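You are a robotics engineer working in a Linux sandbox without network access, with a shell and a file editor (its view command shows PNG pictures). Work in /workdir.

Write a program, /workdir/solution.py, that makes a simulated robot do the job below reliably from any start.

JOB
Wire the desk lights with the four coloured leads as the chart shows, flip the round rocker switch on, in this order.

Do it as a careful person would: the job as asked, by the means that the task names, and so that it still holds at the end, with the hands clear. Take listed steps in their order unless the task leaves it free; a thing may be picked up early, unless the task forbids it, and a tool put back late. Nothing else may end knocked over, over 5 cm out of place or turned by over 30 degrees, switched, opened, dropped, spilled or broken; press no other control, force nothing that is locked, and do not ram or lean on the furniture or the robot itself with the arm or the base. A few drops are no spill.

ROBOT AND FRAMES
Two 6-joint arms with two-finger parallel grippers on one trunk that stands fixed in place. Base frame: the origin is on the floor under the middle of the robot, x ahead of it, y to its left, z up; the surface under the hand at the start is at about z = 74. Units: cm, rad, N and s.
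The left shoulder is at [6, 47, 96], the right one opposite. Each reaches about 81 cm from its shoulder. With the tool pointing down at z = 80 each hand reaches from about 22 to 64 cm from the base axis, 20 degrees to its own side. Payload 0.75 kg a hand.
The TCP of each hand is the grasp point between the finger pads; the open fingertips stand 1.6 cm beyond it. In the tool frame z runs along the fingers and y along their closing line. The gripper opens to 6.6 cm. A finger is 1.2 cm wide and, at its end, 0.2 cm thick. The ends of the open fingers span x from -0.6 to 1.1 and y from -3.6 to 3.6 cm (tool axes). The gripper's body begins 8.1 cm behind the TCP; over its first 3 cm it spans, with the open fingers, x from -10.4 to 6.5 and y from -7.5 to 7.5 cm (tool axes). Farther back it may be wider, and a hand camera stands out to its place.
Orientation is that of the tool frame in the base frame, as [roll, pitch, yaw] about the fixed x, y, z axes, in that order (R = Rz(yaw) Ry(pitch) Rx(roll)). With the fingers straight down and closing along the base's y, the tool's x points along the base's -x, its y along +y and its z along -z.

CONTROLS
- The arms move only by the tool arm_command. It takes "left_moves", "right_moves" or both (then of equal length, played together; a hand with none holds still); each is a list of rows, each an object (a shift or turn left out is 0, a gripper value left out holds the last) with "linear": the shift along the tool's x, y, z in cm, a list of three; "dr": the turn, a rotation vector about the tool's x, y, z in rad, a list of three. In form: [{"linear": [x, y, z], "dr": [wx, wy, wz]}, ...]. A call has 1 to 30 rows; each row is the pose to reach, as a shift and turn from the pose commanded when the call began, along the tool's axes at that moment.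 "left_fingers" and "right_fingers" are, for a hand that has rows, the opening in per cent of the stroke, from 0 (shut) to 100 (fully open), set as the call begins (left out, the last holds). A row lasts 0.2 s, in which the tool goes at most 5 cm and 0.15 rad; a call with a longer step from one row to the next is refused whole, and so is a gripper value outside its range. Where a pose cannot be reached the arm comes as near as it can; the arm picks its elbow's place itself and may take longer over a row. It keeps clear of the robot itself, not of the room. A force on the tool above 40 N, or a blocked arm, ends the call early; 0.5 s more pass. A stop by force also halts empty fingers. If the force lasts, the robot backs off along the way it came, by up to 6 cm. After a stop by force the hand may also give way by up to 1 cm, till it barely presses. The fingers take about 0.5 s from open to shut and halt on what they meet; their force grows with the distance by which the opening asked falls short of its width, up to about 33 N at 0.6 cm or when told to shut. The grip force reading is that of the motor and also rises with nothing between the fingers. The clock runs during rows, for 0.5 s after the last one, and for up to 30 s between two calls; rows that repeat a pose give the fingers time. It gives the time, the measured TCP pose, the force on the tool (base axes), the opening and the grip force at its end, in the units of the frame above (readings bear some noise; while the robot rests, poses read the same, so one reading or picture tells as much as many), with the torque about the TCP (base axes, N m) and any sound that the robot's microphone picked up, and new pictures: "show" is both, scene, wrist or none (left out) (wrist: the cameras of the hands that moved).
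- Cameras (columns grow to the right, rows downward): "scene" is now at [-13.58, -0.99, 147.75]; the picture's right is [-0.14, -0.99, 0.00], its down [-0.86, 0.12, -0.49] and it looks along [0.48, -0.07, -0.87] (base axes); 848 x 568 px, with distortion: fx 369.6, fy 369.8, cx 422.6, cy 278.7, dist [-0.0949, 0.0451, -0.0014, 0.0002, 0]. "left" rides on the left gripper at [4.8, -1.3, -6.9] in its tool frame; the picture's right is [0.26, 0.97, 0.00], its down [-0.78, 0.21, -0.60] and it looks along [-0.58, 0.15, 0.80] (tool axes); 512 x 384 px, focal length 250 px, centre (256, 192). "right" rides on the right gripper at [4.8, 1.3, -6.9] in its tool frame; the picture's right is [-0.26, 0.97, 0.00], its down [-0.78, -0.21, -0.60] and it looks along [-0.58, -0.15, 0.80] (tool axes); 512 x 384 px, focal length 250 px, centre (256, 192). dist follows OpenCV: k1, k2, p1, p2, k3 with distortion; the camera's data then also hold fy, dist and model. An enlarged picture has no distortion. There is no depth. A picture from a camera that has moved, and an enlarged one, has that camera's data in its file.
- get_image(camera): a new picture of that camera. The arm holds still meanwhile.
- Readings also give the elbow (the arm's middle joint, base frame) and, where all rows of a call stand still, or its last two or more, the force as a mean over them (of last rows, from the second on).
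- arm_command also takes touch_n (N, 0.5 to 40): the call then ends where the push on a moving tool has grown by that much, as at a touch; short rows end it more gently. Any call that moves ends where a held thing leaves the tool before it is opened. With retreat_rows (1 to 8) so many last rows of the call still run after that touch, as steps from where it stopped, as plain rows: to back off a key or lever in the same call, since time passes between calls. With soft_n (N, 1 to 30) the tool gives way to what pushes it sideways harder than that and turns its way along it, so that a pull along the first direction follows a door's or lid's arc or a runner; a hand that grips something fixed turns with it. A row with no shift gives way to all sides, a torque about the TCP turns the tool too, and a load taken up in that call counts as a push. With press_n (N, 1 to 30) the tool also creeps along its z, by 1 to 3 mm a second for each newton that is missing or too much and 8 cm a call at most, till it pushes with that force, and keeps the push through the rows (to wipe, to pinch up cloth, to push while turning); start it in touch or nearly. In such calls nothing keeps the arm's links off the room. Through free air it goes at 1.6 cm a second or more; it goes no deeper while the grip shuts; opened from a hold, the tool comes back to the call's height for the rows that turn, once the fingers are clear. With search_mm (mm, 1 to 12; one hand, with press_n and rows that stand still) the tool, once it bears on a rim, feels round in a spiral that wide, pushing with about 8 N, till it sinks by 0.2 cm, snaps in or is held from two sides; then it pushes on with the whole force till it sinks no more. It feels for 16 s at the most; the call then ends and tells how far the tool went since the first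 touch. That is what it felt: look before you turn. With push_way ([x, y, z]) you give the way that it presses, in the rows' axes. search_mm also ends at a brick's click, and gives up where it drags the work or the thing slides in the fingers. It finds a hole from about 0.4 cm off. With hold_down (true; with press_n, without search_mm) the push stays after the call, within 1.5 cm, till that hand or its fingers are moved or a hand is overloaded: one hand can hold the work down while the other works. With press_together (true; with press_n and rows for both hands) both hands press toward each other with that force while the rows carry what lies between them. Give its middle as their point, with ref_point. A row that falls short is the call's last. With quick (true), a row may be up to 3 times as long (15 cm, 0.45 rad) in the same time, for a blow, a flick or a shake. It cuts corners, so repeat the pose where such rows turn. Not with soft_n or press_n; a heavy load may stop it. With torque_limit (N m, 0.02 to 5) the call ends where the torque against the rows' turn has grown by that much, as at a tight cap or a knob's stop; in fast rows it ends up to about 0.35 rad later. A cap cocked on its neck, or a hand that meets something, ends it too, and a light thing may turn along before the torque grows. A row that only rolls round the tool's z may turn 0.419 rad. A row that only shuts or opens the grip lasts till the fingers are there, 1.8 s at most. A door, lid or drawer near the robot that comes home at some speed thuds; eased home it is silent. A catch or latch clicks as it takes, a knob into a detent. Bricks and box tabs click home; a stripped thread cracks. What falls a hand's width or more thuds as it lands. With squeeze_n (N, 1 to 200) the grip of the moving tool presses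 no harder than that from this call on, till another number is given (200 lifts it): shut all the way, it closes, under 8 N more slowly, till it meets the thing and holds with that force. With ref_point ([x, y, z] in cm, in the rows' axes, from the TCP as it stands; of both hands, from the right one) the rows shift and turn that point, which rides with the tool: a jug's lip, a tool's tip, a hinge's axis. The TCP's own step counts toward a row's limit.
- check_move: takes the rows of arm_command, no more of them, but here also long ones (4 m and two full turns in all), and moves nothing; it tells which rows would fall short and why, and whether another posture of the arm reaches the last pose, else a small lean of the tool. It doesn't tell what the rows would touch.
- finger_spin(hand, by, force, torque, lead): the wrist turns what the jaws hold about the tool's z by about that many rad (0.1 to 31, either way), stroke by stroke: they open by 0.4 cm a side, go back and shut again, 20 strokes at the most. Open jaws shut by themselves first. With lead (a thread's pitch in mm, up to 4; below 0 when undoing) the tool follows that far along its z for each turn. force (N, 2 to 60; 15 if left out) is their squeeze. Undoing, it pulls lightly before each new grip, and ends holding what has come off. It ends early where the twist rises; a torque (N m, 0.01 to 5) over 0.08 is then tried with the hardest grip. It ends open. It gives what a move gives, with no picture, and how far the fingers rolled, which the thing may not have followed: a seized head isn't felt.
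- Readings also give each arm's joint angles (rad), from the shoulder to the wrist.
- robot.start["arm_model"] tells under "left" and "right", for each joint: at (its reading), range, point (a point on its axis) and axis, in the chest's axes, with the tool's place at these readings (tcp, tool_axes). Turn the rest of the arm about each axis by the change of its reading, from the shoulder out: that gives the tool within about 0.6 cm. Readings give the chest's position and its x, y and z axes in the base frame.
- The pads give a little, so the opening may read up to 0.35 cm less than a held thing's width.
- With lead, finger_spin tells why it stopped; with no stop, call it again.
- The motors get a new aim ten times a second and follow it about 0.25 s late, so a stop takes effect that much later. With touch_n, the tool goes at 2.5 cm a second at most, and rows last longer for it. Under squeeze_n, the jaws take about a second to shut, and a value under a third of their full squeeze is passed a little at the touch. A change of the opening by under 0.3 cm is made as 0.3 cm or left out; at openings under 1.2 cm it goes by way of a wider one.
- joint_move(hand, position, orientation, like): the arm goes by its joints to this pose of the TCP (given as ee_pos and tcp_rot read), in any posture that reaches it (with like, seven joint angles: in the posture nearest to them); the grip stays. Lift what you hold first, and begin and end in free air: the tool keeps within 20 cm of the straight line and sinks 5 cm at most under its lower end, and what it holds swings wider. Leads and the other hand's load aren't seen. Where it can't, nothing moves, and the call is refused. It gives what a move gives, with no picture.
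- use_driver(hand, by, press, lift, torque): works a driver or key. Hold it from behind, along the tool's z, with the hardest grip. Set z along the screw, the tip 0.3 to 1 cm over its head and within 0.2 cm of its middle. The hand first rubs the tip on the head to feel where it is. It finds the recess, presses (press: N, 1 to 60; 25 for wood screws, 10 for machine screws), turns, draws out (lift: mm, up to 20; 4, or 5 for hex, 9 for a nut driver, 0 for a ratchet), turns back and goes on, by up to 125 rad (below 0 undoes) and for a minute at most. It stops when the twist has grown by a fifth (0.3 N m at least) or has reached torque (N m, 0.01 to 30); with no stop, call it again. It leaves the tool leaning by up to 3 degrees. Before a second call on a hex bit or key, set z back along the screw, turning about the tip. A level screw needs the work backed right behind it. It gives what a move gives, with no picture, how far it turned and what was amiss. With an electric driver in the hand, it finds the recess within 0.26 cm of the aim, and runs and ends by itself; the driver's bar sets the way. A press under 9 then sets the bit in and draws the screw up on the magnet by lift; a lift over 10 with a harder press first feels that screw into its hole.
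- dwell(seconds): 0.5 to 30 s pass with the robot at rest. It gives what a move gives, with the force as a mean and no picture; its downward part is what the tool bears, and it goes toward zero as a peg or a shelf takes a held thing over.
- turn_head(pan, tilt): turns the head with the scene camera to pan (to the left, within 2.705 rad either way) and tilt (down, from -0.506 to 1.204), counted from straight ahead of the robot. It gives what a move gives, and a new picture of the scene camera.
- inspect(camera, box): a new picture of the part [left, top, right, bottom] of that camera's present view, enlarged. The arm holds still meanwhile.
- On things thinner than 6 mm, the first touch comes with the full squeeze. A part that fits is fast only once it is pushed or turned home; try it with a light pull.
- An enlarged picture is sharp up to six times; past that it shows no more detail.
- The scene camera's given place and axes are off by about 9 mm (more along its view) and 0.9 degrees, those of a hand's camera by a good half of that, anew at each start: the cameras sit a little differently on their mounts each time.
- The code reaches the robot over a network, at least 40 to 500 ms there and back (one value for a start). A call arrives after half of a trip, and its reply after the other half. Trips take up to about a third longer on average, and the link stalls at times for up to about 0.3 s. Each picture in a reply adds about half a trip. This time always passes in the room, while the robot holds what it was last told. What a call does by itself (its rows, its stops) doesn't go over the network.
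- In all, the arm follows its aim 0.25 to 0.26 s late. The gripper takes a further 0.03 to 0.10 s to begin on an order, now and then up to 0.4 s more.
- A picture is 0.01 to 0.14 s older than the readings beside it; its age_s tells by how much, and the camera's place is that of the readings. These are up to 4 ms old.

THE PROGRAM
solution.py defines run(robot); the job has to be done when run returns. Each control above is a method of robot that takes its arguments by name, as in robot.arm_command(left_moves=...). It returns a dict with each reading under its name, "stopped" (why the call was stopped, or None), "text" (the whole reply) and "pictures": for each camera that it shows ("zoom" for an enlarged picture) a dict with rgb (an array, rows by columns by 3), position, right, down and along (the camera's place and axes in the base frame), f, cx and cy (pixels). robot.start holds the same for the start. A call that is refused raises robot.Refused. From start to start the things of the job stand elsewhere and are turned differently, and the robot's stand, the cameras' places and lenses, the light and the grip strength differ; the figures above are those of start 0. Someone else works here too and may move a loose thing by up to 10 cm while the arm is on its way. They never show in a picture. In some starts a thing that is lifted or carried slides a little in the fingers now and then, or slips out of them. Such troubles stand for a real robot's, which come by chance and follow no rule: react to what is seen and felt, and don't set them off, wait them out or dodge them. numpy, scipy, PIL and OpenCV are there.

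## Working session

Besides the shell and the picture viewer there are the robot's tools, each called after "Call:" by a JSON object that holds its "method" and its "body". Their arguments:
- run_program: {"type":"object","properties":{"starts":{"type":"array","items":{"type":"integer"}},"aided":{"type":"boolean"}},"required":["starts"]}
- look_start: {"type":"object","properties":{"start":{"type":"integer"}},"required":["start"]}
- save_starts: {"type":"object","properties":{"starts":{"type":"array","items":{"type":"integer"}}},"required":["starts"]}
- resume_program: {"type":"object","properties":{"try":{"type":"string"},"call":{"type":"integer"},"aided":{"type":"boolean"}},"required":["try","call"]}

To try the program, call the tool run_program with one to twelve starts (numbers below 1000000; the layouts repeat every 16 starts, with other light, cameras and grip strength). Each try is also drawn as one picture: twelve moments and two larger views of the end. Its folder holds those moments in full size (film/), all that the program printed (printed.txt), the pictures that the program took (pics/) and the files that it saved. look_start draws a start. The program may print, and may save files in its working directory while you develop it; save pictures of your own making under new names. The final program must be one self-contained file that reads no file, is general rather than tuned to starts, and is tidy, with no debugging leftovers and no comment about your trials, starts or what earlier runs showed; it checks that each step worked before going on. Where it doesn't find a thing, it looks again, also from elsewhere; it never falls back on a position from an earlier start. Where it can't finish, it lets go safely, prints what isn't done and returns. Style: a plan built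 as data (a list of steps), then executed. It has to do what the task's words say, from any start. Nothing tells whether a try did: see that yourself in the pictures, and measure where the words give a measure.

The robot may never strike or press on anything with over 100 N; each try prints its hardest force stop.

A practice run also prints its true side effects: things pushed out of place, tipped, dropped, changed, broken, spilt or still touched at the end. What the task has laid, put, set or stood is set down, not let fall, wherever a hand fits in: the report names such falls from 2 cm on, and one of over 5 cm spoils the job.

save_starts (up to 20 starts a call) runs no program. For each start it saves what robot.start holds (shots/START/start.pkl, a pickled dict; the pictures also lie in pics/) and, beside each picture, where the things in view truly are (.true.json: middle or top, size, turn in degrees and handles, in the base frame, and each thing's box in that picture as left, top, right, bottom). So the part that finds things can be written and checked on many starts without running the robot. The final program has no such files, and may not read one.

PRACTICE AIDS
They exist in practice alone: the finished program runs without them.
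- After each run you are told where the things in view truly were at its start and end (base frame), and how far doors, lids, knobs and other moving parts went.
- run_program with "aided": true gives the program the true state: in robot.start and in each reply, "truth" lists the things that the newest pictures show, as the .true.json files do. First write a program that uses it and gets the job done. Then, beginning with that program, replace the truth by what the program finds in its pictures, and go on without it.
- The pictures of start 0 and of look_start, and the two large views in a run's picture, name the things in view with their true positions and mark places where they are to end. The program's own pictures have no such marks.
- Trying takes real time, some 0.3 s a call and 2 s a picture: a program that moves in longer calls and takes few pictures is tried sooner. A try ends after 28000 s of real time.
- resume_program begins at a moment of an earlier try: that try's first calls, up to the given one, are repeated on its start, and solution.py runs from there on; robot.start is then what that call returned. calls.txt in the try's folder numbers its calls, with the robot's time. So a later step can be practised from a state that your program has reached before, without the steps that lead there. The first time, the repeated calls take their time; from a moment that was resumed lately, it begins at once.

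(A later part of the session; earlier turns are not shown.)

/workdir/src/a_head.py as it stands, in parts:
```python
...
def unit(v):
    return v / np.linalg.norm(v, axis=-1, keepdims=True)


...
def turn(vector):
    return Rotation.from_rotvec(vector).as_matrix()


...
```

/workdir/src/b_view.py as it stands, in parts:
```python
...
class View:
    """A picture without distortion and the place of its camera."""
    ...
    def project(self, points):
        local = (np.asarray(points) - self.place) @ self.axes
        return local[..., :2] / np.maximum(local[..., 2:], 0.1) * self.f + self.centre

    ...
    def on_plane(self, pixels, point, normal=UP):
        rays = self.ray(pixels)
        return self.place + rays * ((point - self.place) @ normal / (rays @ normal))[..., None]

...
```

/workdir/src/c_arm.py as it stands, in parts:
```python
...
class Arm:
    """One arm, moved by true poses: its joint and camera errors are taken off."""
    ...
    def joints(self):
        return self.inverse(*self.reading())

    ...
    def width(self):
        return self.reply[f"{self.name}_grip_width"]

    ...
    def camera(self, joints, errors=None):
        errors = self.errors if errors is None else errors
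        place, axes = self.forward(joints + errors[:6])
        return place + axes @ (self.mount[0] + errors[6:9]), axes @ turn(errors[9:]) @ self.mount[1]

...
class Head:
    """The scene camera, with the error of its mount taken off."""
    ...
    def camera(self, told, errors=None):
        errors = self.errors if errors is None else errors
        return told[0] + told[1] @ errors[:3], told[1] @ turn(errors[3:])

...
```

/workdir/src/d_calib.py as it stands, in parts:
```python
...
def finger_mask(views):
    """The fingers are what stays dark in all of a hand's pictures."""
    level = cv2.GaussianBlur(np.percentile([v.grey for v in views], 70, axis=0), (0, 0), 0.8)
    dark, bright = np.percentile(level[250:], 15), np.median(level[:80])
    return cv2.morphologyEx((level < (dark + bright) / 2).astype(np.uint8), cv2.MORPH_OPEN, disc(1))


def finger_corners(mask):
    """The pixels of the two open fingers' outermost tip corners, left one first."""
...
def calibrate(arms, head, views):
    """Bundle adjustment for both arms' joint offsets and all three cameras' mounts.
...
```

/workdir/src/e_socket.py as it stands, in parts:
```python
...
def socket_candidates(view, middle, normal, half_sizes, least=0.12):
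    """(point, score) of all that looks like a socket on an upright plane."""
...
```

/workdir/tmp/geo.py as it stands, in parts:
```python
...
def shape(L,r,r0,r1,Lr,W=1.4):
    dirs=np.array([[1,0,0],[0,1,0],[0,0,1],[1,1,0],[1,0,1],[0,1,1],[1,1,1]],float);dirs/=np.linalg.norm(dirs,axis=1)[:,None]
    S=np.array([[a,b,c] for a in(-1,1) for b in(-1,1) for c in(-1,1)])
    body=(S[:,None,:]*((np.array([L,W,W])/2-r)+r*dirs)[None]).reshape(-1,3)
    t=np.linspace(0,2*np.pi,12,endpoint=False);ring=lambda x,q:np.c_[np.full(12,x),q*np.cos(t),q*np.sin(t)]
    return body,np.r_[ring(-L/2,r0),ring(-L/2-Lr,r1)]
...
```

```bash
cd /workdir; cat src/c_arm.py
```

```text
# --------------------------------------------------------------------------- arms

class Arm:
    """One arm, moved by true poses: its joint and camera errors are taken off."""

    def __init__(self, robot, name):
        self.robot, self.name = robot, name
        self.side = 1 if name == "left" else -1
        self.shoulder = SHOULDER * [1, self.side, 1]
        self.errors = np.zeros(12)      # six joint offsets, the camera's shift and turn
        self.reply = robot.start
        self.commanded = self.reading()
        self.sag = np.zeros(6)          # what the joints need on top of their aim
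        self.lag = np.zeros(6)          # the way each joint last went
        self.aim = self.pose()
        view = View(robot.start["pictures"][name], name)
        place, axes = self.reading()
        self.mount = (axes.T @ (view.place - place), axes.T @ view.axes)

    def forward(self, q):
        upper = rot_z(q[0]) @ rot_y(q[1])
        lower = upper @ rot_y(q[2])
        axes = lower @ rot_z(q[3]) @ rot_y(q[4]) @ rot_z(q[5])
        return self.shoulder + upper @ UPPER_ARM + FOREARM * lower[:, 2] + HAND * axes[:, 2], axes

    def inverse(self, place, axes):
        wrist = place - HAND * axes[:, 2] - self.shoulder
        upper, crook = np.linalg.norm(UPPER_ARM), math.atan2(UPPER_ARM[0], UPPER_ARM[2])
        span = min(np.linalg.norm(wrist), upper + FOREARM - 1e-6)
        swing = math.atan2(wrist[1], wrist[0])
        lean = (math.atan2(math.hypot(wrist[0], wrist[1]), wrist[2]) - crook
                - math.acos((upper ** 2 + span ** 2 - FOREARM ** 2) / (2 * upper * span)))
        bend = crook + math.acos((span ** 2 - upper ** 2 - FOREARM ** 2) / (2 * upper * FOREARM))
        m = (rot_z(swing) @ rot_y(lean + bend)).T @ axes
        return np.array([swing, lean, bend, math.atan2(m[1, 2], m[0, 2]),
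                         math.acos(np.clip(m[2, 2], -1, 1)), math.atan2(m[2, 1], -m[2, 0])])

    def joints_for(self, pose):
        return self.inverse(pose[:3], axes_of(pose)) - self.errors[:6]

    def reaches(self, pose, spare=0.0):
        q = self.joints_for(pose)
        return (q[1] < 1.17 - spare and 0.45 + 2 * spare < q[2] < 2.75
                and 0.28 < q[4] < 2.05 and abs(q[3]) < 2.0 and abs(q[5]) < 2.85)

    def reading(self):
        return (np.array(self.reply[f"{self.name}_ee_pos"], float),
                Rotation.from_euler("xyz", self.reply[f"{self.name}_tcp_rot"]).as_matrix())

    def joints(self):
        return self.inverse(*self.reading())

    def tool(self):
        return self.forward(self.joints() + self.errors[:6])

    def as_pose(self, place, axes):
        yaw, roll, pitch = Rotation.from_matrix(axes @ DOWN).as_euler("ZXY")
        middle = -self.side * rad(50)
        return np.r_[place, middle + wrap(yaw - middle), -pitch, roll]

    def pose(self):
        return self.as_pose(*self.tool())

    def width(self):
        return self.reply[f"{self.name}_grip_width"]

    def force(self):
        return np.array(self.reply[f"{self.name}_force"], float)

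    def camera(self, joints, errors=None):
        errors = self.errors if errors is None else errors
        place, axes = self.forward(joints + errors[:6])
        return place + axes @ (self.mount[0] + errors[6:9]), axes @ turn(errors[9:]) @ self.mount[1]

    def look(self, at=None, zoom=1.0):
        """A picture from this hand, enlarged round a point if one is given."""
        if at is None:
            picture = self.robot.get_image(camera=self.name)["pictures"][self.name]
        else:
            plain = self.robot.start["pictures"][self.name]
            view = View(plain, self.name)
            view.place, view.axes = self.camera(self.joints())
            box = zoom_box(view.project(at), view.grey.shape, zoom)
            picture = self.robot.inspect(camera=self.name, box=box)["pictures"]["zoom"]
        view = View(picture, self.name, self.joints())
        view.place, view.axes = self.camera(view.joints)
        return view

    def send(self, joint_rows, opening=None, **options):
        """Plays rows of joint aims; tells whether the call ran to its end."""
        for first in range(0, len(joint_rows), 30):
            place, axes = self.commanded
            targets = [self.forward(q) for q in joint_rows[first:first + 30]]
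            options[f"{self.name}_moves"] = [
                {"linear": (axes.T @ (p - place)).tolist(), "dr": turn_vector(axes.T @ a).tolist()}
                for p, a in targets]
            if opening is not None:
                options[f"{self.name}_fingers"] = 100 * opening / STROKE
            self.reply = self.robot.arm_command(**options)
            self.commanded = targets[-1]
            if self.reply["stopped"] or "out of reach" in self.reply["text"]:
                self.commanded, self.aim = self.reading(), self.pose()
                return False
        return True

    def move(self, *poses, step=3.0, opening=None, **options):
        """Goes through poses in straight lines, leading each joint by its friction lag."""
        path = []
        for start, end in zip((self.aim,) + poses, poses):
            count = math.ceil(max(np.linalg.norm(end[:3] - start[:3]) / step,
                                  np.linalg.norm(end[3:] - start[3:]) / 0.09, 1))
            path += [start + (end - start) * (i + 1) / count for i in range(count)]
        if len(path) > 2:
            path[-1:] = [0.3 * path[-2] + 0.7 * path[-1], path[-1]]
        rows, last = [], self.joints()
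        for pose in path:
            q = self.joints_for(pose)
            moving = np.abs(q - last) > 0.002
            self.lag[moving] = np.sign(q - last)[moving]
            last = np.where(moving, q, last)
            rows.append(q + self.sag + self.lag * FRICTION_LAG)
        self.aim = path[-1]
        return self.send(self.spaced(rows), opening, **options)

    def spaced(self, rows):
        """Puts in more rows where a step would be too long."""
        result, last = [], self.inverse(*self.commanded)
        for q in rows:
            (p0, a0), (p1, a1) = self.forward(last), self.forward(q)
            count = math.ceil(max(np.linalg.norm(p1 - p0) / 4.2,
                                  np.linalg.norm(turn_vector(a0.T @ a1)) / 0.13, 1))
            result += [last + wrap(q - last) * (i + 1) / count for i in range(count)]
            last = q
        return result

    def learn_sag(self, gain=1.0):
        """Takes in what the joints are short of their aim; only for a hand in free air."""
        self.sag = np.clip(self.sag + gain * wrap(self.joints_for(self.aim) - self.joints()), -0.05, 0.05)

    def miss(self):
        return self.aim[:3] - self.tool()[0]

    def settle(self, tolerance=0.1, tries=5, weights=(1, 1, 1)):
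        for _ in range(tries):
            if np.linalg.norm(self.miss() * weights) < tolerance:
                break
            self.learn_sag(0.7)
            self.move(self.aim)

    def grip(self, opening, rows=2, **options):
        return self.send([self.inverse(*self.commanded)] * rows, opening, **options)

    def anchor(self):
        """Makes the commanded pose a known one; only for a hand in free air."""
        place, axes = self.commanded
        self.reply = self.robot.joint_move(
            hand=self.name, position=place.tolist(),
            orientation=Rotation.from_matrix(axes).as_euler("xyz").tolist(),
            like=self.reply[f"{self.name}_joint angles"])

    def rest_pose(self):
        return np.array([30, 43 * self.side, 98, 0, 0, 0], float)


def zoom_box(pixel, shape, zoom):
    size = np.array(shape[::-1]) / zoom
    corner = np.clip(pixel - size / 2, 0, np.array(shape[::-1]) - size)
    return [int(v) for v in np.r_[corner, corner + size].round()]


class Head:
    """The scene camera, with the error of its mount taken off."""

    def __init__(self, robot):
        self.robot = robot
        self.errors = np.zeros(6)
        self.plain = None

    def face(self, pan, tilt):
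        self.plain = self.robot.turn_head(pan=pan, tilt=tilt)["pictures"]["scene"]

    def camera(self, told, errors=None):
        errors = self.errors if errors is None else errors
        return told[0] + told[1] @ errors[:3], told[1] @ turn(errors[3:])

    def look(self, at, zoom):
        view = View(self.plain, "scene")
        view.place, view.axes = self.camera(view.told)
        offset = view.project(at) - view.centre
        bulge = 1 + self.plain.get("dist", [0])[0] * (offset @ offset) / view.f ** 2
        box = zoom_box(view.centre + offset * bulge, view.grey.shape, zoom)
        view = View(self.robot.inspect(camera="scene", box=box)["pictures"]["zoom"], "scene")
        view.place, view.axes = self.camera(view.told)
        return view
```

```bash
cd /workdir; cat src/d_calib.py src/e_socket.py; cat tmp/dev.py tmp/x1.py; for d in runs/006_*; do echo $d; head -c 700 $d/printed.txt; echo; done
```

```text
# --------------------------------------------------------------------------- calibration

def finger_mask(views):
    """The fingers are what stays dark in all of a hand's pictures."""
    level = cv2.GaussianBlur(np.percentile([v.grey for v in views], 70, axis=0), (0, 0), 0.8)
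    dark, bright = np.percentile(level[250:], 15), np.median(level[:80])
    return cv2.morphologyEx((level < (dark + bright) / 2).astype(np.uint8), cv2.MORPH_OPEN, disc(1))


def finger_corners(mask):
    """The pixels of the two open fingers' outermost tip corners, left one first."""
    corners = []
    for inward in (1, -1):
        half = (columns - mask.shape[1] / 2) * inward < 0
        reach = (0.6 * inward * columns - rows)[half]
        tip = reach >= reach.max() - 1
        corners.append([columns[half][tip].mean() + inward, rows[half][tip].mean() - 1])
    return np.array(corners)


def track_features(views, hidden):
    """Rows of (view, track, x, y) for features that show in several views."""
    sift, matcher = cv2.SIFT_create(1500, contrastThreshold=0.02), cv2.BFMatcher()
    spots, looks = [], []
    for view in views:
        free = 1 - cv2.dilate(hidden[view.camera], disc(4)) if view.camera in hidden else None
        keys, look = sift.detectAndCompute(view.grey, free)
        spots.append((np.array([k.pt for k in keys]).reshape(-1, 2) - 0.25 - view.centre) / view.f)
        looks.append(np.sqrt(look / look.sum(1, keepdims=True)) if len(keys) > 10 else None)
    first = np.cumsum([0] + [len(s) for s in spots])
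    links = []
    for i, j in itertools.combinations(range(len(views)), 2):
        if looks[i] is None or looks[j] is None or views[j].camera == "scene" == views[i].camera:
            continue
        pairs = np.array([(m.queryIdx, m.trainIdx) for m, n in matcher.knnMatch(looks[i], looks[j], k=2)
                          if m.distance < 0.72 * n.distance])
        if len(pairs) >= 10:
            good = cv2.findEssentialMat(spots[i][pairs[:, 0]], spots[j][pairs[:, 1]], np.eye(3),
                                        cv2.RANSAC, 0.999, 0.004)[1]
            if good is not None and good.sum() >= 10:
                links.append(pairs[good.ravel() > 0] + [first[i], first[j]])
    if not links:
        raise Trouble("the hands' pictures share no features")
    links = np.concatenate(links)
    graph = sparse.coo_matrix((np.ones(len(links)), links.T), shape=(first[-1],) * 2)
    track = connected_components(graph, directed=False)[1]
    owner = np.repeat(np.arange(len(views)), np.diff(first))
    spots, rows = np.concatenate(spots), []
    for members in (np.flatnonzero(track == t) for t in np.flatnonzero(np.bincount(track) >= 3)):
        if len(set(owner[members])) == len(members):
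            rows.append(np.c_[owner[members], np.full(len(members), len(rows)), spots[members]])
    return np.concatenate(rows)


def calibrate(arms, head, views):
    """Bundle adjustment for both arms' joint offsets and all three cameras' mounts.

    Returns the number of features that fit, for each camera."""
    hidden = {a.name: finger_mask([v for v in views if v.camera == a.name]) for a in arms}
    seen = track_features(views, hidden)
    which, track, spot = seen[:, 0].astype(int), seen[:, 1].astype(int), seen[:, 2:]
    focal = np.array([min(v.f, 700) for v in views])[which]
    sight = unit(np.einsum("nij,nj->ni", np.array([v.axes for v in views])[which],
                           np.c_[spot, np.ones(len(spot))]))
    origin = np.array([v.place for v in views])[which]
    points = np.array([meet(origin[track == t], sight[track == t]) for t in range(track.max() + 1)])
    points = np.clip(points, [35, -70, 65], [90, 70, 110])
    guess = points.copy()
    plain = views[-1]
    corners = {a.name: (finger_corners(hidden[a.name]) - plain.centre) / plain.f for a in arms}
    count = len(views)
    arm_spread = [0.012, 0.01, 0.01, 0.05, 0.04, 0.05] + [0.5] * 3 + [0.008] * 3
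    spread = np.r_[arm_spread, arm_spread, [0.8] * 3, [0.015] * 3,
                   np.concatenate([[0.08] * 3 + [0.003] * 3 if v.joints is not None else [0.01] * 3 + [1e-4] * 3
                                   for v in views])]
    state = np.zeros(30 + 6 * count)

    def cameras(x):
        by_name = {a.name: (a, x[12 * k:12 * k + 12]) for k, a in enumerate(arms)}
        poses = [head.camera(v.told, x[24:30]) if v.joints is None
                 else by_name[v.camera][0].camera(v.joints, by_name[v.camera][1]) for v in views]
        own = x[30:].reshape(-1, 6)
        return np.array([p for p, _ in poses]) + own[:, :3], turn(own[:, 3:]) @ np.array([a for _, a in poses])

    def finger_misses(x):
        misses = []
        for k, arm in enumerate(arms):
            tips = FINGER_CORNER * [[1, -1, 1], [1, 1, 1]] - arm.mount[0] - x[12 * k + 6:12 * k + 9]
            local = tips @ turn(x[12 * k + 9:12 * k + 12]) @ arm.mount[1]
            misses.append((local[:, :2] / local[:, 2:] - corners[arm.name]).ravel() * plain.f / FINGER_SIGMA)
        return np.concatenate(misses)

    for sweep in range(24):
        places, axes = cameras(state)
        tips = finger_misses(state)
        chain, tip_slope = np.zeros((6 * count, 30)), np.zeros((len(tips), len(state) + points.size))
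        for k in range(30):
            nudged = state + 1e-5 * (np.arange(len(state)) == k)
            p, a = cameras(nudged)
            chain[:, k] = np.c_[p - places, turn_vector(a @ axes.transpose(0, 2, 1))].ravel() / 1e-5
            tip_slope[:, k] = (finger_misses(nudged) - tips) / 1e-5
        offset = points[track] - places[which]
        local = np.einsum("nji,nj->ni", axes[which], offset)
        local[:, 2] = np.maximum(local[:, 2], 2)
        miss = (local[:, :2] / local[:, 2:] - spot) * focal[:, None]
        size = np.linalg.norm(miss, axis=1)
        noise = max(0.6, 12 * 0.72 ** sweep)
        weight = 1 / np.sqrt(noise ** 2 + size ** 2)
        slope = np.concatenate([np.tile(np.eye(2), (len(spot), 1, 1)),
                                -(local[:, :2] / local[:, 2:])[:, :, None]], 2)
        by_point = np.einsum("nij,nkj->nik", slope, axes[which]) * (focal * weight / local[:, 2])[:, None, None]
        by_camera = np.concatenate([-by_point, np.cross(by_point, offset[:, None, :])], 2)
        matrix = sparse.vstack([sparse.hstack([
            blocks(by_camera, which, count) @ sparse.hstack([sparse.csr_matrix(chain), sparse.eye(6 * count)]),
            blocks(by_point, track, len(points))]), sparse.csr_matrix(tip_slope)]).tocsr()
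        prior = np.r_[spread, np.full(points.size, 30.0)] ** -2
        gradient = (matrix.T @ np.r_[(miss * weight[:, None]).ravel(), tips]
                    + prior * np.r_[state, (points - guess).ravel()])
        damping = np.r_[np.zeros(len(state)), np.full(points.size, 0.01)]
        change = spsolve((matrix.T @ matrix + sparse.diags(prior + damping)).tocsc(), -gradient)
        state += change[:len(state)]
        points += change[len(state):].reshape(-1, 3)

    for k, arm in enumerate(arms):
        arm.errors = state[12 * k:12 * k + 12]
        arm.aim = arm.pose()
    head.errors = state[24:30]
    for view, place, axis in zip(views, *cameras(state)):
        view.place, view.axes = place, axis
    names = np.array([v.camera for v in views])[which]
    return {name: int(((names == name) & (size < 1.5)).sum()) for name in set(names.tolist())}


FINGER_SIGMA = 1000.0


def blocks(values, index, count):
    """A sparse matrix with one block of values in each pair of rows."""
    n, _, width = values.shape
    return sparse.bsr_matrix((values, index, np.arange(n + 1)), shape=(2 * n, width * count)).tocsr()


# --------------------------------------------------------------------------- sockets

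def socket_scores(flat, step):
    """How much each pixel of a head-on picture looks like a dark hole in a lighter rim."""
    flat = cv2.GaussianBlur(flat.astype(np.float32), (0, 0), 0.025 / step)
    inside = cv2.dilate(flat, disc(0.2 / step))
    rims = []
    reach = round(0.45 / step)
    for angle in np.linspace(0, 2 * math.pi, 16, endpoint=False):
        spoke = np.zeros((2 * reach + 1,) * 2, np.uint8)
        ends = [tuple(int(round(reach + r / step * t)) for t in (math.cos(angle), math.sin(angle)))
                for r in (0.28, 0.42)]
        rims.append(cv2.dilate(flat, cv2.line(spoke, *ends, 1)))
    rim = np.min(rims, axis=0)
    return (rim - inside) / (rim + 10)


def socket_candidates(view, middle, normal, half_sizes, least=0.12):
    """(point, score) of all that looks like a socket on an upright plane."""
    step = 0.03
    grid = plane_grid(middle, np.cross(UP, normal), UP, half_sizes, step)
    score = socket_scores(view.flatten(view.grey, grid), step)
    count, label = cv2.connectedComponents(cv2.dilate((score > least).astype(np.uint8), disc(3)))
    found = []
    for k in range(1, count):
        best = score[label == k].max()
        found.append((grid[(label == k) & (score > 0.6 * best)].mean(0), best))
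    return found


def find_socket_row(views):
    """Rough places of the sockets, from left to right."""
    level = np.array([0, 0, DESK_GUESS + SOCKET_HEIGHT])
    ahead, found = np.array([1.0, 0, 0]), []
    for view in views:
        middle = view.on_plane(np.array(view.grey.shape[::-1]) / 2, level)
        for point, score in socket_candidates(view, middle, ahead, (21, 17)):
            found.append((score, view.on_plane(view.project(point), level), view))
    spots = []
    for _, point, view in sorted(found, key=lambda f: -f[0]):
        if all(np.linalg.norm(point - p) > 1.0 for p, _ in spots):
            spots.append((point, view))
    best = []
    for (a, _), (b, _) in itertools.combinations(spots, 2):
        normal = np.cross(unit(a - b), UP)
        row = [s for s in spots if abs((s[0] - a) @ normal) < 0.35]
        if abs(normal[0]) > 0.85 and len(row) > len(best):
            best = row
    return sorted(best, key=lambda s: -s[0][1])




# ---- development harness
import pickle as _pk, os as _os, time as _time
np.set_printoptions(precision=2, suppress=True, linewidth=200)
class _Rec:
    def __init__(s, robot):
        s._r = robot; s.start = robot.start; s.Refused = robot.Refused; s.n = 0
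        s.f = open('calls.pkl', 'wb'); s._keep('start', {}, robot.start)
        _os.makedirs('dbg', exist_ok=True)
    def _keep(s, name, kw, r):
        d = dict(r); d['pictures'] = {c: dict(p, rgb=cv2.imencode('.png', p['rgb'])[1]) for c, p in (r.get('pictures') or {}).items()}
        _pk.dump((name, kw, d), s.f); s.f.flush()
    def __getattr__(s, name):
        def call(**kw):
            r = getattr(s._r, name)(**kw); s.n += 1; s._keep(name, kw, r); s.t = r.get('time_s', getattr(s, 't', 0))
            if r.get('stopped'): print(f'   [call {s.n}] STOP', r['stopped'][:150])
            for l in r['text'].split('\n'):
                if 'out of reach' in l or 'sound' in l or 'heard' in l: print(f'   [call {s.n}]', l[:170])
            return r
        return call
def run(robot):
    robot = _Rec(robot)
    arms = [Arm(robot, 'left'), Arm(robot, 'right')]; head = Head(robot)
    for a in arms:
        a.move(a.rest_pose()); a.anchor()
    head.face(0, 0.85)
    views = [head.look(np.array([53, y, 76.3]), 5.5) for y in (31, -2, -35)]
    row = find_socket_row(views)
    print(len(row), np.array([p for p, _ in row]))
    P = np.array([p for p, _ in row]); face = P[:, 0].mean(); ym = P[:, 1].mean()
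    views.append(head.look(np.array([face + 15, ym, 87]), 3.5))
    for a in arms:
        s = a.side
        far = P[0, 1] if s > 0 else P[-1, 1]
        near = -3 * s
        for k, (dx, z, yaw, pitch) in enumerate([(-10, 82, -15, 22), (-14, 90, -30, 30), (-8, 88, 0, 5), (-9, 80, -10, 25), (-16, 86, 15, 30), (-8, 85, -25, 10), (-11, 80, 10, 25), (-14, 92, 20, 15), (-12, 83, -20, 28), (-17, 86, 5, 12)]):
            y = far + (near - far) * k / 9
            pose = np.array([face + dx, y, z, rad(yaw) * s, rad(pitch), 0])
            while not a.reaches(pose, 0.03):
                pose[0] -= 0.5 if a.joints_for(pose)[4] > 0.3 else 0
                pose[4] -= 0.02 if a.joints_for(pose)[4] <= 0.3 else 0
            a.move(pose, opening=STROKE); m0 = a.miss().copy()
            views.append(a.look())
            if k % 3 == 0:
                ms = []
                for i in range(5):
                    a.learn_sag(0.7); a.move(a.aim); ms.append(a.miss())
                print(a.name, pose, 'miss', m0, *ms, 'sag', a.sag * 1000)
            else: print(a.name, pose, 'miss', m0)
        a.move(a.rest_pose())
    t = _time.process_time()
    print(calibrate(arms, head, views), _time.process_time() - t)
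    for a in arms: print(a.name, np.degrees(a.errors[:6]), a.errors[6:9], np.degrees(a.errors[9:]))
    print(head.errors[:3], np.degrees(head.errors[3:]))
runs/006_start0
8 [[ 49.51  37.98  76.3 ]
 [ 49.2   24.78  76.3 ]
 [ 49.09  20.    76.3 ]
 [ 48.97  15.24  76.3 ]
 [ 48.75   5.83  76.3 ]
 [ 48.61  -0.49  76.3 ]
 [ 48.29 -14.01  76.3 ]
 [ 47.91 -30.05  76.3 ]]
left [38.79 37.98 82.   -0.26  0.34  0.  ] miss [ 0.54 -0.26  0.64] [ 0.11 -0.1   0.03] [ 0.1  -0.08  0.12] [-0.12  0.15 -0.09] [ 0.08  0.06 -0.07] [ 0.09 -0.09  0.12] sag [ -2.38  -6.4   -8.56  12.74  -3.13 -14.4 ]
left [34.79 33.43 90.   -0.52  0.52  0.  ] miss [-0.17  0.13 -0.03]
left [40.79 28.88 88.    0.    0.09  0.  ] miss [-0.02 -0.05  0.45]
left [39.79 24.32 80.   -0.17  0.44  0.  ] miss [-0.15  0.16  0.3 ] [-0.01  0.13  0.  ] [-0.03  0.08  0.02] [ 0.06 -0.04 -0.  ] [ 0.14 -0.15 -0.01] [ 0.0
runs/006_start11
8 [[ 55.4   37.41  76.3 ]
 [ 55.3   23.98  76.3 ]
 [ 55.26  19.1   76.3 ]
 [ 55.24  14.21  76.3 ]
 [ 55.18   4.55  76.3 ]
 [ 55.14  -1.95  76.3 ]
 [ 55.04 -15.96  76.3 ]
 [ 54.93 -32.7   76.3 ]]
left [45.19 37.41 82.   -0.26  0.38  0.  ] miss [ 0.55 -0.15  0.64] [ 0.09 -0.03  0.2 ] [-0.08 -0.11  0.03] [0.02 0.06 0.03] [-0.14  0.06 -0.04] [-0.02  0.01  0.01] sag [ -1.01 -12.22  -5.56  -3.13   4.59   3.85]
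left [41.19 32.92 90.   -0.52  0.52  0.  ] miss [-0.    0.03 -0.06]
left [47.19 28.43 88.    0.    0.09  0.  ] miss [0.23 0.11 0.33]
left [46.19 23.94 80.   -0.17  0.44  0.  ] miss [ 0.16 -0.11  0.28] [ 0.07 -0.09  0.18] [0.14 0.1  0.07] [ 0.02 -0.02 -0.03] [-0.15 -0.04 -0.16] [-0.12 -0.11  
runs/006_start14
8 [[ 53.12  31.43  76.3 ]
 [ 52.33  12.82  76.3 ]
 [ 52.24   8.03  76.3 ]
 [ 52.17   3.23  76.3 ]
 [ 52.01  -6.27  76.3 ]
 [ 51.9  -12.68  76.3 ]
 [ 51.67 -26.51  76.3 ]
 [ 51.39 -43.06  76.3 ]]
left [42.1  31.43 82.   -0.26  0.38  0.  ] miss [ 0.48 -0.17  0.81] [0.04 0.02 0.04] [-0.08  0.02 -0.01] [-0.07 -0.02 -0.09] [-0.05  0.    0.02] [ 0.05 -0.02  0.09] sag [  0.87 -12.8   -1.69  -2.6   -0.01   5.55]
left [38.1  27.61 90.   -0.52  0.52  0.  ] miss [ 0.13 -0.08  0.09]
left [44.1  23.78 88.    0.    0.09  0.  ] miss [ 0.28 -0.22  0.43]
left [43.1  19.96 80.   -0.17  0.44  0.  ] miss [ 0.21 -0.23  0.25] [ 0.18 -0.1   0.21] [ 0.03 -0.01  0.11] [-0.06 -0.01 -0.03] [-0.08 -0.02 -0.14] [-0.14  
runs/006_start2
8 [[ 56.71  33.35  76.3 ]
 [ 56.63  19.94  76.3 ]
 [ 56.59  15.07  76.3 ]
 [ 56.56  10.23  76.3 ]
 [ 56.5    0.66  76.3 ]
 [ 56.45  -5.76  76.3 ]
 [ 56.37 -19.56  76.3 ]
 [ 56.27 -35.97  76.3 ]]
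left [46.51 33.35 82.   -0.26  0.38  0.  ] miss [ 0.55 -0.25  0.89] [0.04 0.05 0.15] [-0.02  0.05 -0.01] [ 0.13 -0.01  0.  ] [ 0.09 -0.02  0.14] [-0.02  0.04 -0.01] sag [  1.19 -13.89  -7.31   1.2   -3.92  -4.64]
left [42.51 29.31 90.   -0.52  0.52  0.  ] miss [-0.16 -0.02 -0.16]
left [48.51 25.27 88.    0.    0.09  0.  ] miss [-0.04 -0.09  0.27]
left [47.51 21.23 80.   -0.17  0.44  0.  ] miss [-0.08 -0.01  0.15] [-0.05  0.    0.13] [ 0.09 -0.11  0.1 ] [0.07 0.01 0.05] [ 0.1   0.22 -0.05] [-0.1   0.1
runs/006_start5
8 [[ 52.27  27.58  76.3 ]
 [ 52.27  14.63  76.3 ]
 [ 52.26   9.92  76.3 ]
 [ 52.26   5.23  76.3 ]
 [ 52.26  -4.07  76.3 ]
 [ 52.26 -10.32  76.3 ]
 [ 52.27 -23.79  76.3 ]
 [ 52.28 -39.87  76.3 ]]
left [42.27 27.58 82.   -0.26  0.38  0.  ] miss [ 0.45 -0.34  0.76] [ 0.08 -0.03  0.23] [0.06 0.04 0.04] [ 0.01 -0.08  0.02] [-0.04 -0.11 -0.02] [-0.04 -0.08 -0.04] sag [ -3.84 -12.97  -6.11   9.44  -2.66 -10.46]
left [38.27 24.19 90.   -0.52  0.52  0.  ] miss [ 0.02  0.06 -0.04]
left [44.27 20.79 88.    0.    0.09  0.  ] miss [ 0.02 -0.01  0.17]
left [43.27 17.39 80.   -0.17  0.44  0.  ] miss [0.09 0.1  0.1 ] [0.18 0.1  0.23] [ 0.07 -0.09  0.2 ] [-0.08 -0.07  0.01] [-0.11 -0.07 -0.05] [-0.11 -0.02 -
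runs/006_start9
8 [[ 55.84  36.83  76.3 ]
 [ 55.71  23.32  76.3 ]
 [ 55.66  18.41  76.3 ]
 [ 55.61  13.49  76.3 ]
 [ 55.52   3.78  76.3 ]
 [ 55.46  -2.77  76.3 ]
 [ 55.32 -16.86  76.3 ]
 [ 55.17 -33.7   76.3 ]]
left [45.54 36.83 82.   -0.26  0.38  0.  ] miss [ 0.46 -0.17  0.76] [0.06 0.01 0.19] [0.03 0.12 0.12] [ 0.02 -0.01 -0.01] [ 0.02 -0.12 -0.01] [ 0.02 -0.02 -0.04] sag [ -0.29 -14.95  -4.91   0.77   0.28   0.21]
left [41.54 32.41 90.   -0.52  0.52  0.  ] miss [ 0.3   0.04 -0.04]
left [47.54 27.98 88.    0.    0.09  0.  ] miss [ 0.23 -0.01  0.23]
left [46.54 23.56 80.   -0.17  0.44  0.  ] miss [ 0.15 -0.07  0.09] [-0.07  0.1   0.08] [ 0.01 -0.06  0.18] [0.09 0.04 0.05] [0.15 0.01 0.03] [-0.12  0.02 -0.1
```

```bash
cd /workdir; cat tmp/mont.py; cat tmp/geo.py; ls runs/006_start14 runs/006_start14/pics | head -60; tail -4 runs/006_start14/printed.txt
```

```text
import sys,cv2,numpy as np,os
def mont(files,out,cols=3,scale=1.0,size=None):
    ims=[]
    for f in files:
        im=cv2.imread(f) if isinstance(f,str) else f
        if size: 
            k=min(size[0]/im.shape[1],size[1]/im.shape[0]); im=cv2.resize(im,None,fx=k,fy=k,interpolation=cv2.INTER_AREA if k<1 else cv2.INTER_CUBIC)
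        elif scale!=1: im=cv2.resize(im,None,fx=scale,fy=scale,interpolation=cv2.INTER_CUBIC)
        if isinstance(f,str): cv2.putText(im,os.path.basename(f)[:-4],(3,14),0,0.5,(0,255,255),1)
        ims.append(im)
    H=max(i.shape[0] for i in ims);W=max(i.shape[1] for i in ims)
    rows=(len(ims)+cols-1)//cols
    M=np.zeros((rows*H,cols*W,3),np.uint8)
    for k,i in enumerate(ims): M[k//cols*H:k//cols*H+i.shape[0],k%cols*W:k%cols*W+i.shape[1]]=i
    cv2.imwrite(out,M)
if __name__=='__main__':
    mont(sys.argv[3:],'/workdir/tmp/o.png',int(sys.argv[1]),size=(int(sys.argv[2]),int(int(sys.argv[2])*.75)))
import pickle,sys,cv2,numpy as np
from scipy.optimize import least_squares
from scipy import ndimage as ndi
exec(open('tmp/base.py').read())
HUE=dict(red=3,yellow=47,green=133,blue=222)
def hsv(im):
    f=im.astype(np.float32);s=f[::4,::4].reshape(-1,3);m=s.mean(1)
    g=s[(np.ptp(s,axis=1)<0.35*m)&(m>60)&(m<190)];w=np.median(g/g.mean(1,keepdims=True),0)
    return cv2.cvtColor(f/w.astype(np.float32),cv2.COLOR_RGB2HSV)
def cmask(H,c):
    dh=np.abs((H[...,0]-HUE[c]+180)%360-180)
    return (dh<dict(red=14,yellow=9,green=30,blue=25)[c])&(H[...,1]>dict(red=.38,yellow=.45,green=.26,blue=.33)[c])&(H[...,2]>35)
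def shape(L,r,r0,r1,Lr,W=1.4):
    dirs=np.array([[1,0,0],[0,1,0],[0,0,1],[1,1,0],[1,0,1],[0,1,1],[1,1,1]],float);dirs/=np.linalg.norm(dirs,axis=1)[:,None]
    S=np.array([[a,b,c] for a in(-1,1) for b in(-1,1) for c in(-1,1)])
    body=(S[:,None,:]*((np.array([L,W,W])/2-r)+r*dirs)[None]).reshape(-1,3)
    t=np.linspace(0,2*np.pi,12,endpoint=False);ring=lambda x,q:np.c_[np.full(12,x),q*np.cos(t),q*np.sin(t)]
    return body,np.r_[ring(-L/2,r0),ring(-L/2-Lr,r1)]
def sd(poly,P):
    h=cv2.convexHull(poly.astype(np.float32),returnPoints=False).ravel();a=poly[h];e=np.roll(a,-1,0)-a
    n=np.c_[e[:,1],-e[:,0]]/np.maximum(np.linalg.norm(e,axis=1),1e-9)[:,None]
    return (P@n.T-(a*n).sum(1)).max(1)
def proj(v,X):
    P=(X-v['Ct'])@v['Rt'];return P[:,:2]/P[:,2:]*250+[256,192]
run=sys.argv[1]
B=pickle.load(open(f'tmp/ba_{run}.pkl','rb'));V=[v for v in B['V'] if v['n']>=20];T=list(B['truth'].values())
obs=[]
for v in V:
    big=cv2.resize(v['im'],None,fx=3,fy=3,interpolation=cv2.INTER_CUBIC)
    H=hsv(big)
    for k,t in enumerate(T):
        u=proj(v,np.array([t['centre']]))[0];d=np.linalg.norm(t['centre']-v['Ct']);s=250/d*3
        if not(15<u[0]<497 and 15<u[1]<370):continue
        m=cmask(H,t['name'].split()[0]).astype(np.uint8)
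        op=cv2.morphologyEx(m,cv2.MORPH_OPEN,cv2.getStructuringElement(2,(int(s*1.0),)*2))
        n,lab,st,ce=cv2.connectedComponentsWithStats(op)
        if n<2:continue
        dd=np.linalg.norm(ce[1:]-u*3,axis=1);i=dd.argmin()+1
        if dd.min()>2.2*s:continue
        near=cv2.dilate((lab==i).astype(np.uint8),cv2.getStructuringElement(2,(int(s*1.6),)*2))>0
        if (H[...,2][near]<40).mean()>0.005 or near[0].any() or near[:,0].any() or near[:,-1].any():continue
        cs=cv2.findContours(ndi.binary_fill_holes(m).astype(np.uint8),cv2.RETR_EXTERNAL,cv2.CHAIN_APPROX_NONE)[0]
        P=np.vstack([c[:,0] for c in cs]);P=P[near[P[:,1],P[:,0]]]
        obs.append((v,k,(P[::max(1,len(P)//60)]+0.5)/3,(ce[i]+.5)/3))
print(len(obs),np.bincount([o[1] for o in obs]))
def tri(ob):
    A=np.zeros((3,3));b=np.zeros(3)
    for v,u in ob:
        d=v['Rt']@np.r_[(u-[256,192])/250,1];d/=np.linalg.norm(d);P=np.eye(3)-np.outer(d,d);A+=P;b+=P@v['Ct']
    return np.linalg.solve(A,b)
K=[k for k in range(len(T)) if sum(o[1]==k for o in obs)>=3]
obs=[o for o in obs if o[1] in K]
x0=np.r_[2.7,.2,.42,.26,1.4,np.concatenate([np.r_[tri([(o[0],o[3]) for o in obs if o[1]==k]),rad(T[k]['yaw']+90)] for k in K])]
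def res(x):
    b,r=shape(*x[:4],1.2,x[4]);out=[]
    for v,k,P,_ in obs:
        q=x[5+4*K.index(k):][:4];R=Rz(q[3])
        out.append(np.minimum(sd(proj(v,b@R.T+q[:3]),P),sd(proj(v,r@R.T+q[:3]),P)))
    return np.concatenate(out)
s=least_squares(res,x0,loss='soft_l1',f_scale=0.5,max_nfev=25,diff_step=None);x=s.x
print('L r r0 r1 W',x[:5],np.median(np.abs(s.fun)))
Q=x[5:].reshape(-1,4)
for k,q in zip(K,Q):print(T[k]['name'],T[k]['centre'],T[k]['yaw']+90,q[:3],np.degrees(q[3]))
# sockets and rocker
sw=[t for v in V for t in v['r']['truth'] if 'rocker' in t['name']][0]['centre']
pickle.dump(dict(K=K,Q=Q,T=T,sw=sw),open(f'tmp/geo_{run}.pkl','wb'))
runs/006_start14:
calls.pkl
calls.txt
dbg
film
film.png
pics
printed.txt
solution.py

runs/006_start14/pics:
000_left.json
000_left.png
000_right.json
000_right.png
000_scene.json
000_scene.png
006_scene.json
006_scene.png
007_zoom.json
007_zoom.png
008_zoom.json
008_zoom.png
009_zoom.json
009_zoom.png
010_zoom.json
010_zoom.png
012_left.json
012_left.png
021_left.json
021_left.png
023_left.json
023_left.png
025_left.json
025_left.png
034_left.json
034_left.png
036_left.json
036_left.png
039_left.json
039_left.png
047_left.json
047_left.png
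049_left.json
049_left.png
052_left.json
052_left.png
061_right.json
061_right.png
069_right.json
069_right.png
072_right.json
072_right.png
074_right.json
074_right.png
082_right.json
082_right.png
085_right.json
085_right.png
087_right.json
{'left': 491, 'scene': 198, 'right': 284} 7.788729007
left [-1.15  0.15  0.06  2.75 -0.79  3.37] [-0.32 -0.24  0.07] [-0.22 -0.18  0.11]
right [-0.91  0.22  0.03  1.89  0.67  1.08] [-0.22 -0.51  0.5 ] [0.08 0.51 0.06]
[ 0.07 -0.2   0.49] [ 0.24 -0.54 -0.57]
```

```bash
cd /workdir; ls runs/006_start14/pics/*zoom*.png | head; python3 tmp/mont.py 2 800 $(ls runs/006_start14/pics/*zoom*.png | head -4)
```

```text
runs/006_start14/pics/007_zoom.png
runs/006_start14/pics/008_zoom.png
runs/006_start14/pics/009_zoom.png
runs/006_start14/pics/010_zoom.png
```

View /workdir/tmp/o.png

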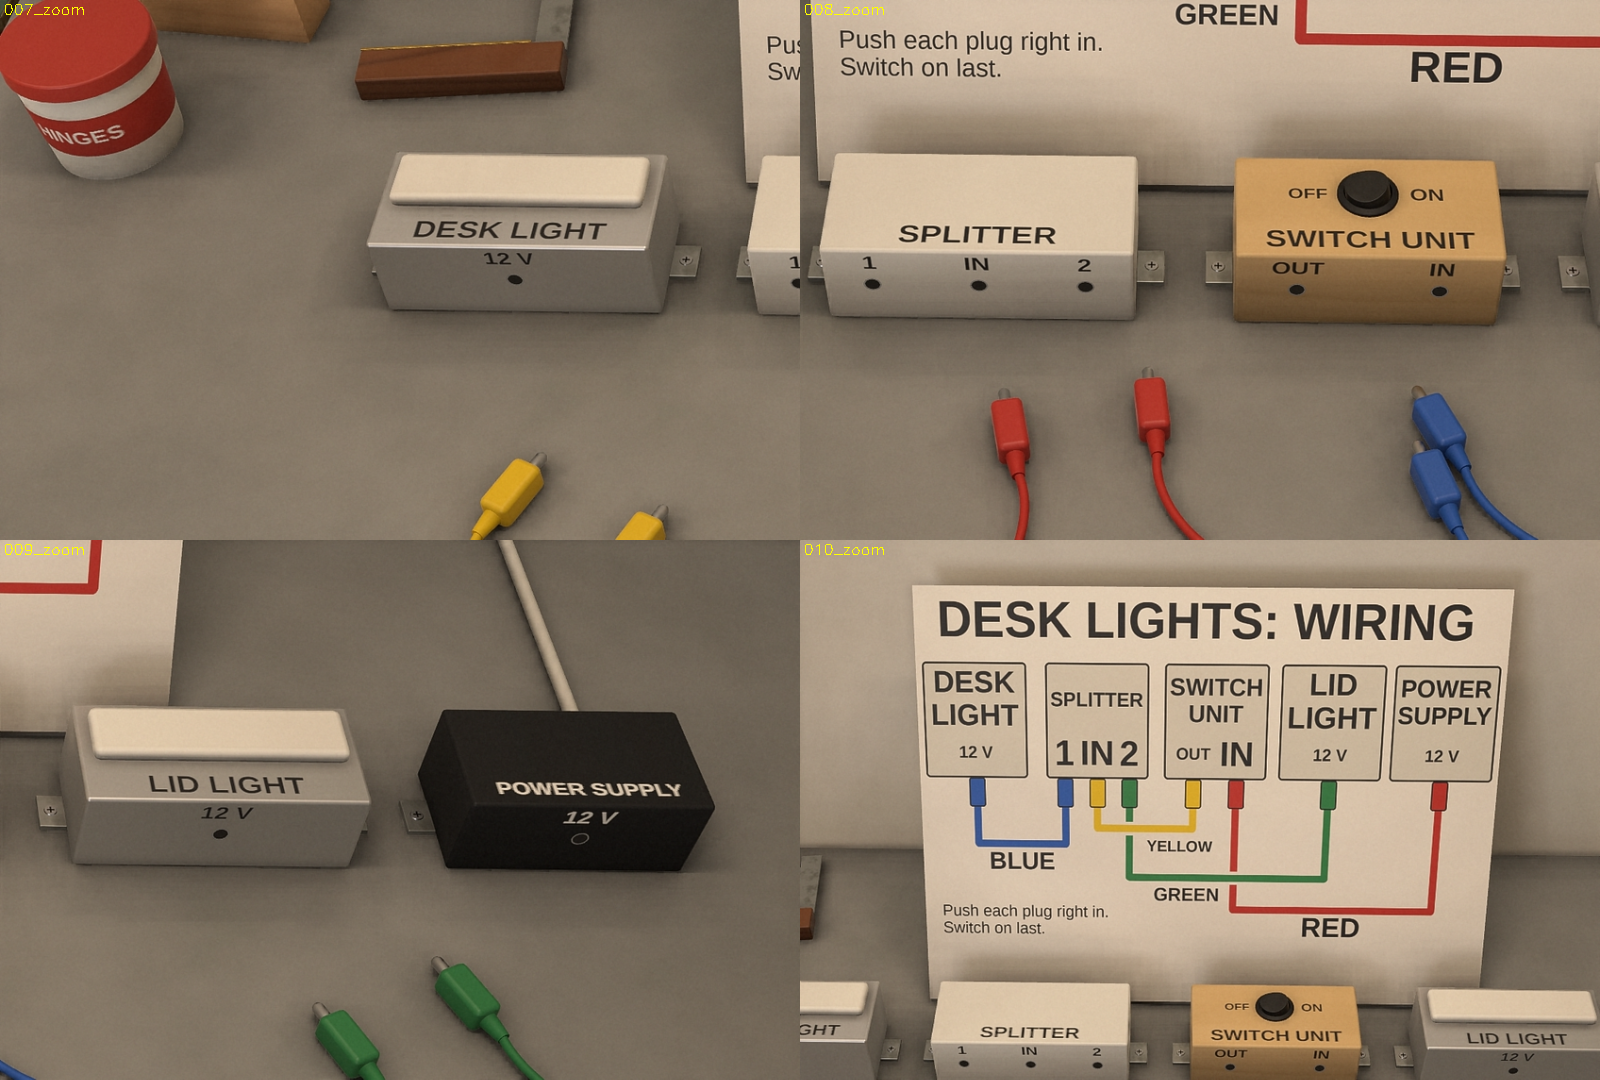

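```bash
cd /workdir; cat > tmp/lib.py <<'EOF'
import glob as _g, pickle, sys, os, time
for _f in sorted(_g.glob('/workdir/src/[a-z]_*.py')): exec(compile(open(_f).read(), _f, 'exec'))
np.set_printoptions(precision=2, suppress=True, linewidth=200)
sys.path.insert(0, '/workdir/tmp')
from mont import mont
def load(run):
    d = _g.glob(f'/workdir/runs/{run}*')[0] if not os.path.isdir(f'/workdir/runs/{run}') else f'/workdir/runs/{run}'
    out = []
    with open(d + '/calls.pkl', 'rb') as f:
        while True:
            try: out.append(pickle.load(f))
            except EOFError: break
    return out
def dec(r):
    r = dict(r); r['pictures'] = {c: dict(p, rgb=cv2.imdecode(p['rgb'], -1)) for c, p in r['pictures'].items()}
    return r
class Fake:
    def __init__(s, calls): s.start = dec(calls[0][2])
def views_of(calls):
    """arms, head, list of (index, view) for all pictures taken"""
    robot = Fake(calls); arms = [Arm(robot, 'left'), Arm(robot, 'right')]; head = Head(robot); out = []
    for i, (name, kw, r) in enumerate(calls):
        if name in ('arm_command', 'joint_move', 'dwell'):
            for a in arms:
                if f'{a.name}_ee_pos' in r and (name == 'dwell' or kw.get('hand') == a.name or f'{a.name}_moves' in kw): a.reply = r
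        if name == 'turn_head': head.plain = dec(r)['pictures']['scene']
        if name in ('inspect', 'get_image'):
            cam = kw['camera']; p = dec(r)['pictures']['zoom' if name == 'inspect' else cam]
            v = View(p, cam, None if cam == 'scene' else arms[cam == 'right'].joints()); v.index = i; v.reply = r
            v.width = None if cam == 'scene' else arms[cam == 'right'].width()
            out.append(v)
    return arms, head, out
def recam(arms, head, views):
    for v in views:
        v.place, v.axes = head.camera(v.told) if v.joints is None else arms[v.camera == 'right'].camera(v.joints)
def bgr(v): return cv2.cvtColor(v.rgb, cv2.COLOR_RGB2BGR)
def pt(p): return tuple(int(round(x)) for x in p)
EOF
cat > tmp/t1.py <<'EOF'
exec(open('/workdir/tmp/lib.py').read())
arms, head, V = views_of(load('006_start14'))
level = np.array([0, 0, 76.3])
v=V[0]
middle = v.on_plane(np.array(v.grey.shape[::-1]) / 2, level)
print(middle)
for p,s in socket_candidates(v, middle, np.array([1.,0,0]), (21,17)): print(p,s,v.project(p), v.on_plane(v.project(p),level))
EOF
python3 tmp/t1.py
```

```text
[53.12 31.43 76.3 ]
[53.12 31.43 76.3 ] 1.0 [424. 286.] [53.12 31.43 76.3 ]
[53.12 26.23 75.64] 0.63966703 [545.54 296.02] [52.54 26.   76.3 ]
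```

```bash
cd /workdir; python3 - <<'EOF'
import re
s=open('src/e_socket.py').read()
s=s.replace("rims.append(cv2.dilate(flat, cv2.line(spoke, *ends, 1)))","rims.append(cv2.dilate(flat, cv2.line(spoke, *ends, 1), borderType=cv2.BORDER_REPLICATE))")
open('src/e_socket.py','w').write(s)
EOF
cat > tmp/t2.py <<'EOF'
exec(open('/workdir/tmp/lib.py').read())
out={}
for st in (0,9,2,5,11,14):
    calls=load(f'006_start{st}')
    arms, head, V = views_of(calls)
    n=calibrate(arms, head, V)
    rec=[]
    for a in arms:
        m=finger_mask([v for v in V if v.camera==a.name]); c=finger_corners(m)
        C=a.mount[0]+a.errors[6:9]; R=turn(a.errors[9:])@a.mount[1]
        rays=unit(np.c_[(c-V[-1].centre)/V[-1].f,[1,1]]@R.T)
        P=C+rays*((1.6-C[2])/rays[:,2])[:,None]
        print(st,a.name,c.ravel(),V[-1].f,'corners at z=1.6',P.ravel(),'width',a.width(), 'err',a.errors[6:9])
        rec.append((a.errors.copy(),c,m))
    out[st]=(rec,head.errors.copy())
pickle.dump(out,open('tmp/cal006.pkl','wb'))
EOF
python3 tmp/t2.py
```

```text
0 left [175.4 130.8 360.6 176.8] 250.0 corners at z=1.6 [ 0.86 -3.44  1.6   0.79  3.21  1.6 ] width 6.6 err [-0.16 -0.54  0.97]
0 right [169.4 149.8 340.6 105.8] 250.0 corners at z=1.6 [ 0.93 -3.02  1.6   0.97  3.47  1.6 ] width 6.6 err [-0.43  0.14 -0.13]
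9 left [180.17 130.   339.6  169.8 ] 250.0 corners at z=1.6 [ 0.81 -3.34  1.6   0.76  3.29  1.6 ] width 6.6 err [ 0.51 -0.22 -0.41]
9 right [149.4 154.8 342.6 101.8] 250.0 corners at z=1.6 [ 0.52 -3.47  1.6   0.66  3.4   1.6 ] width 6.6 err [-1.14 -0.05  0.48]
2 left [172.  135.5 345.  176.5] 250.0 corners at z=1.6 [ 0.82 -3.42  1.6   0.78  3.23  1.6 ] width 6.6 err [ 0.31 -0.35  0.41]
2 right [178.  165.5 348.  124.5] 250.0 corners at z=1.6 [ 0.61 -3.23  1.6   0.63  3.42  1.6 ] width 6.6 err [-0.21 -0.12 -0.12]
5 left [137.17 122.   336.6  169.8 ] 250.0 corners at z=1.6 [ 0.86 -3.3   1.6   0.85  3.37  1.6 ] width 6.59 err [-0.04  0.69  1.23]
5 right [174.4 155.8 334.6 115.8] 250.0 corners at z=1.6 [ 0.69 -3.39  1.6   0.72  3.28  1.6 ] width 6.59 err [-0.09 -0.11 -0.81]
11 left [154.  111.5 329.  155.5] 250.0 corners at z=1.6 [ 0.81 -3.38  1.6   0.78  3.24  1.6 ] width 6.6 err [-0.27  0.58 -0.03]
11 right [161.  161.5 324.  119.5] 250.0 corners at z=1.6 [ 0.74 -3.29  1.6   0.78  3.27  1.6 ] width 6.6 err [-0.07  0.44 -0.34]
14 left [174.57 115.29 347.   159.5 ] 250.0 corners at z=1.6 [ 0.87 -3.43  1.6   0.79  3.19  1.6 ] width 6.61 err [-0.32 -0.24  0.07]
14 right [179.4 168.8 368.6 121.2] 250.0 corners at z=1.6 [ 0.64 -3.39  1.6   0.73  3.42  1.6 ] width 6.61 err [-0.22 -0.51  0.5 ]
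```

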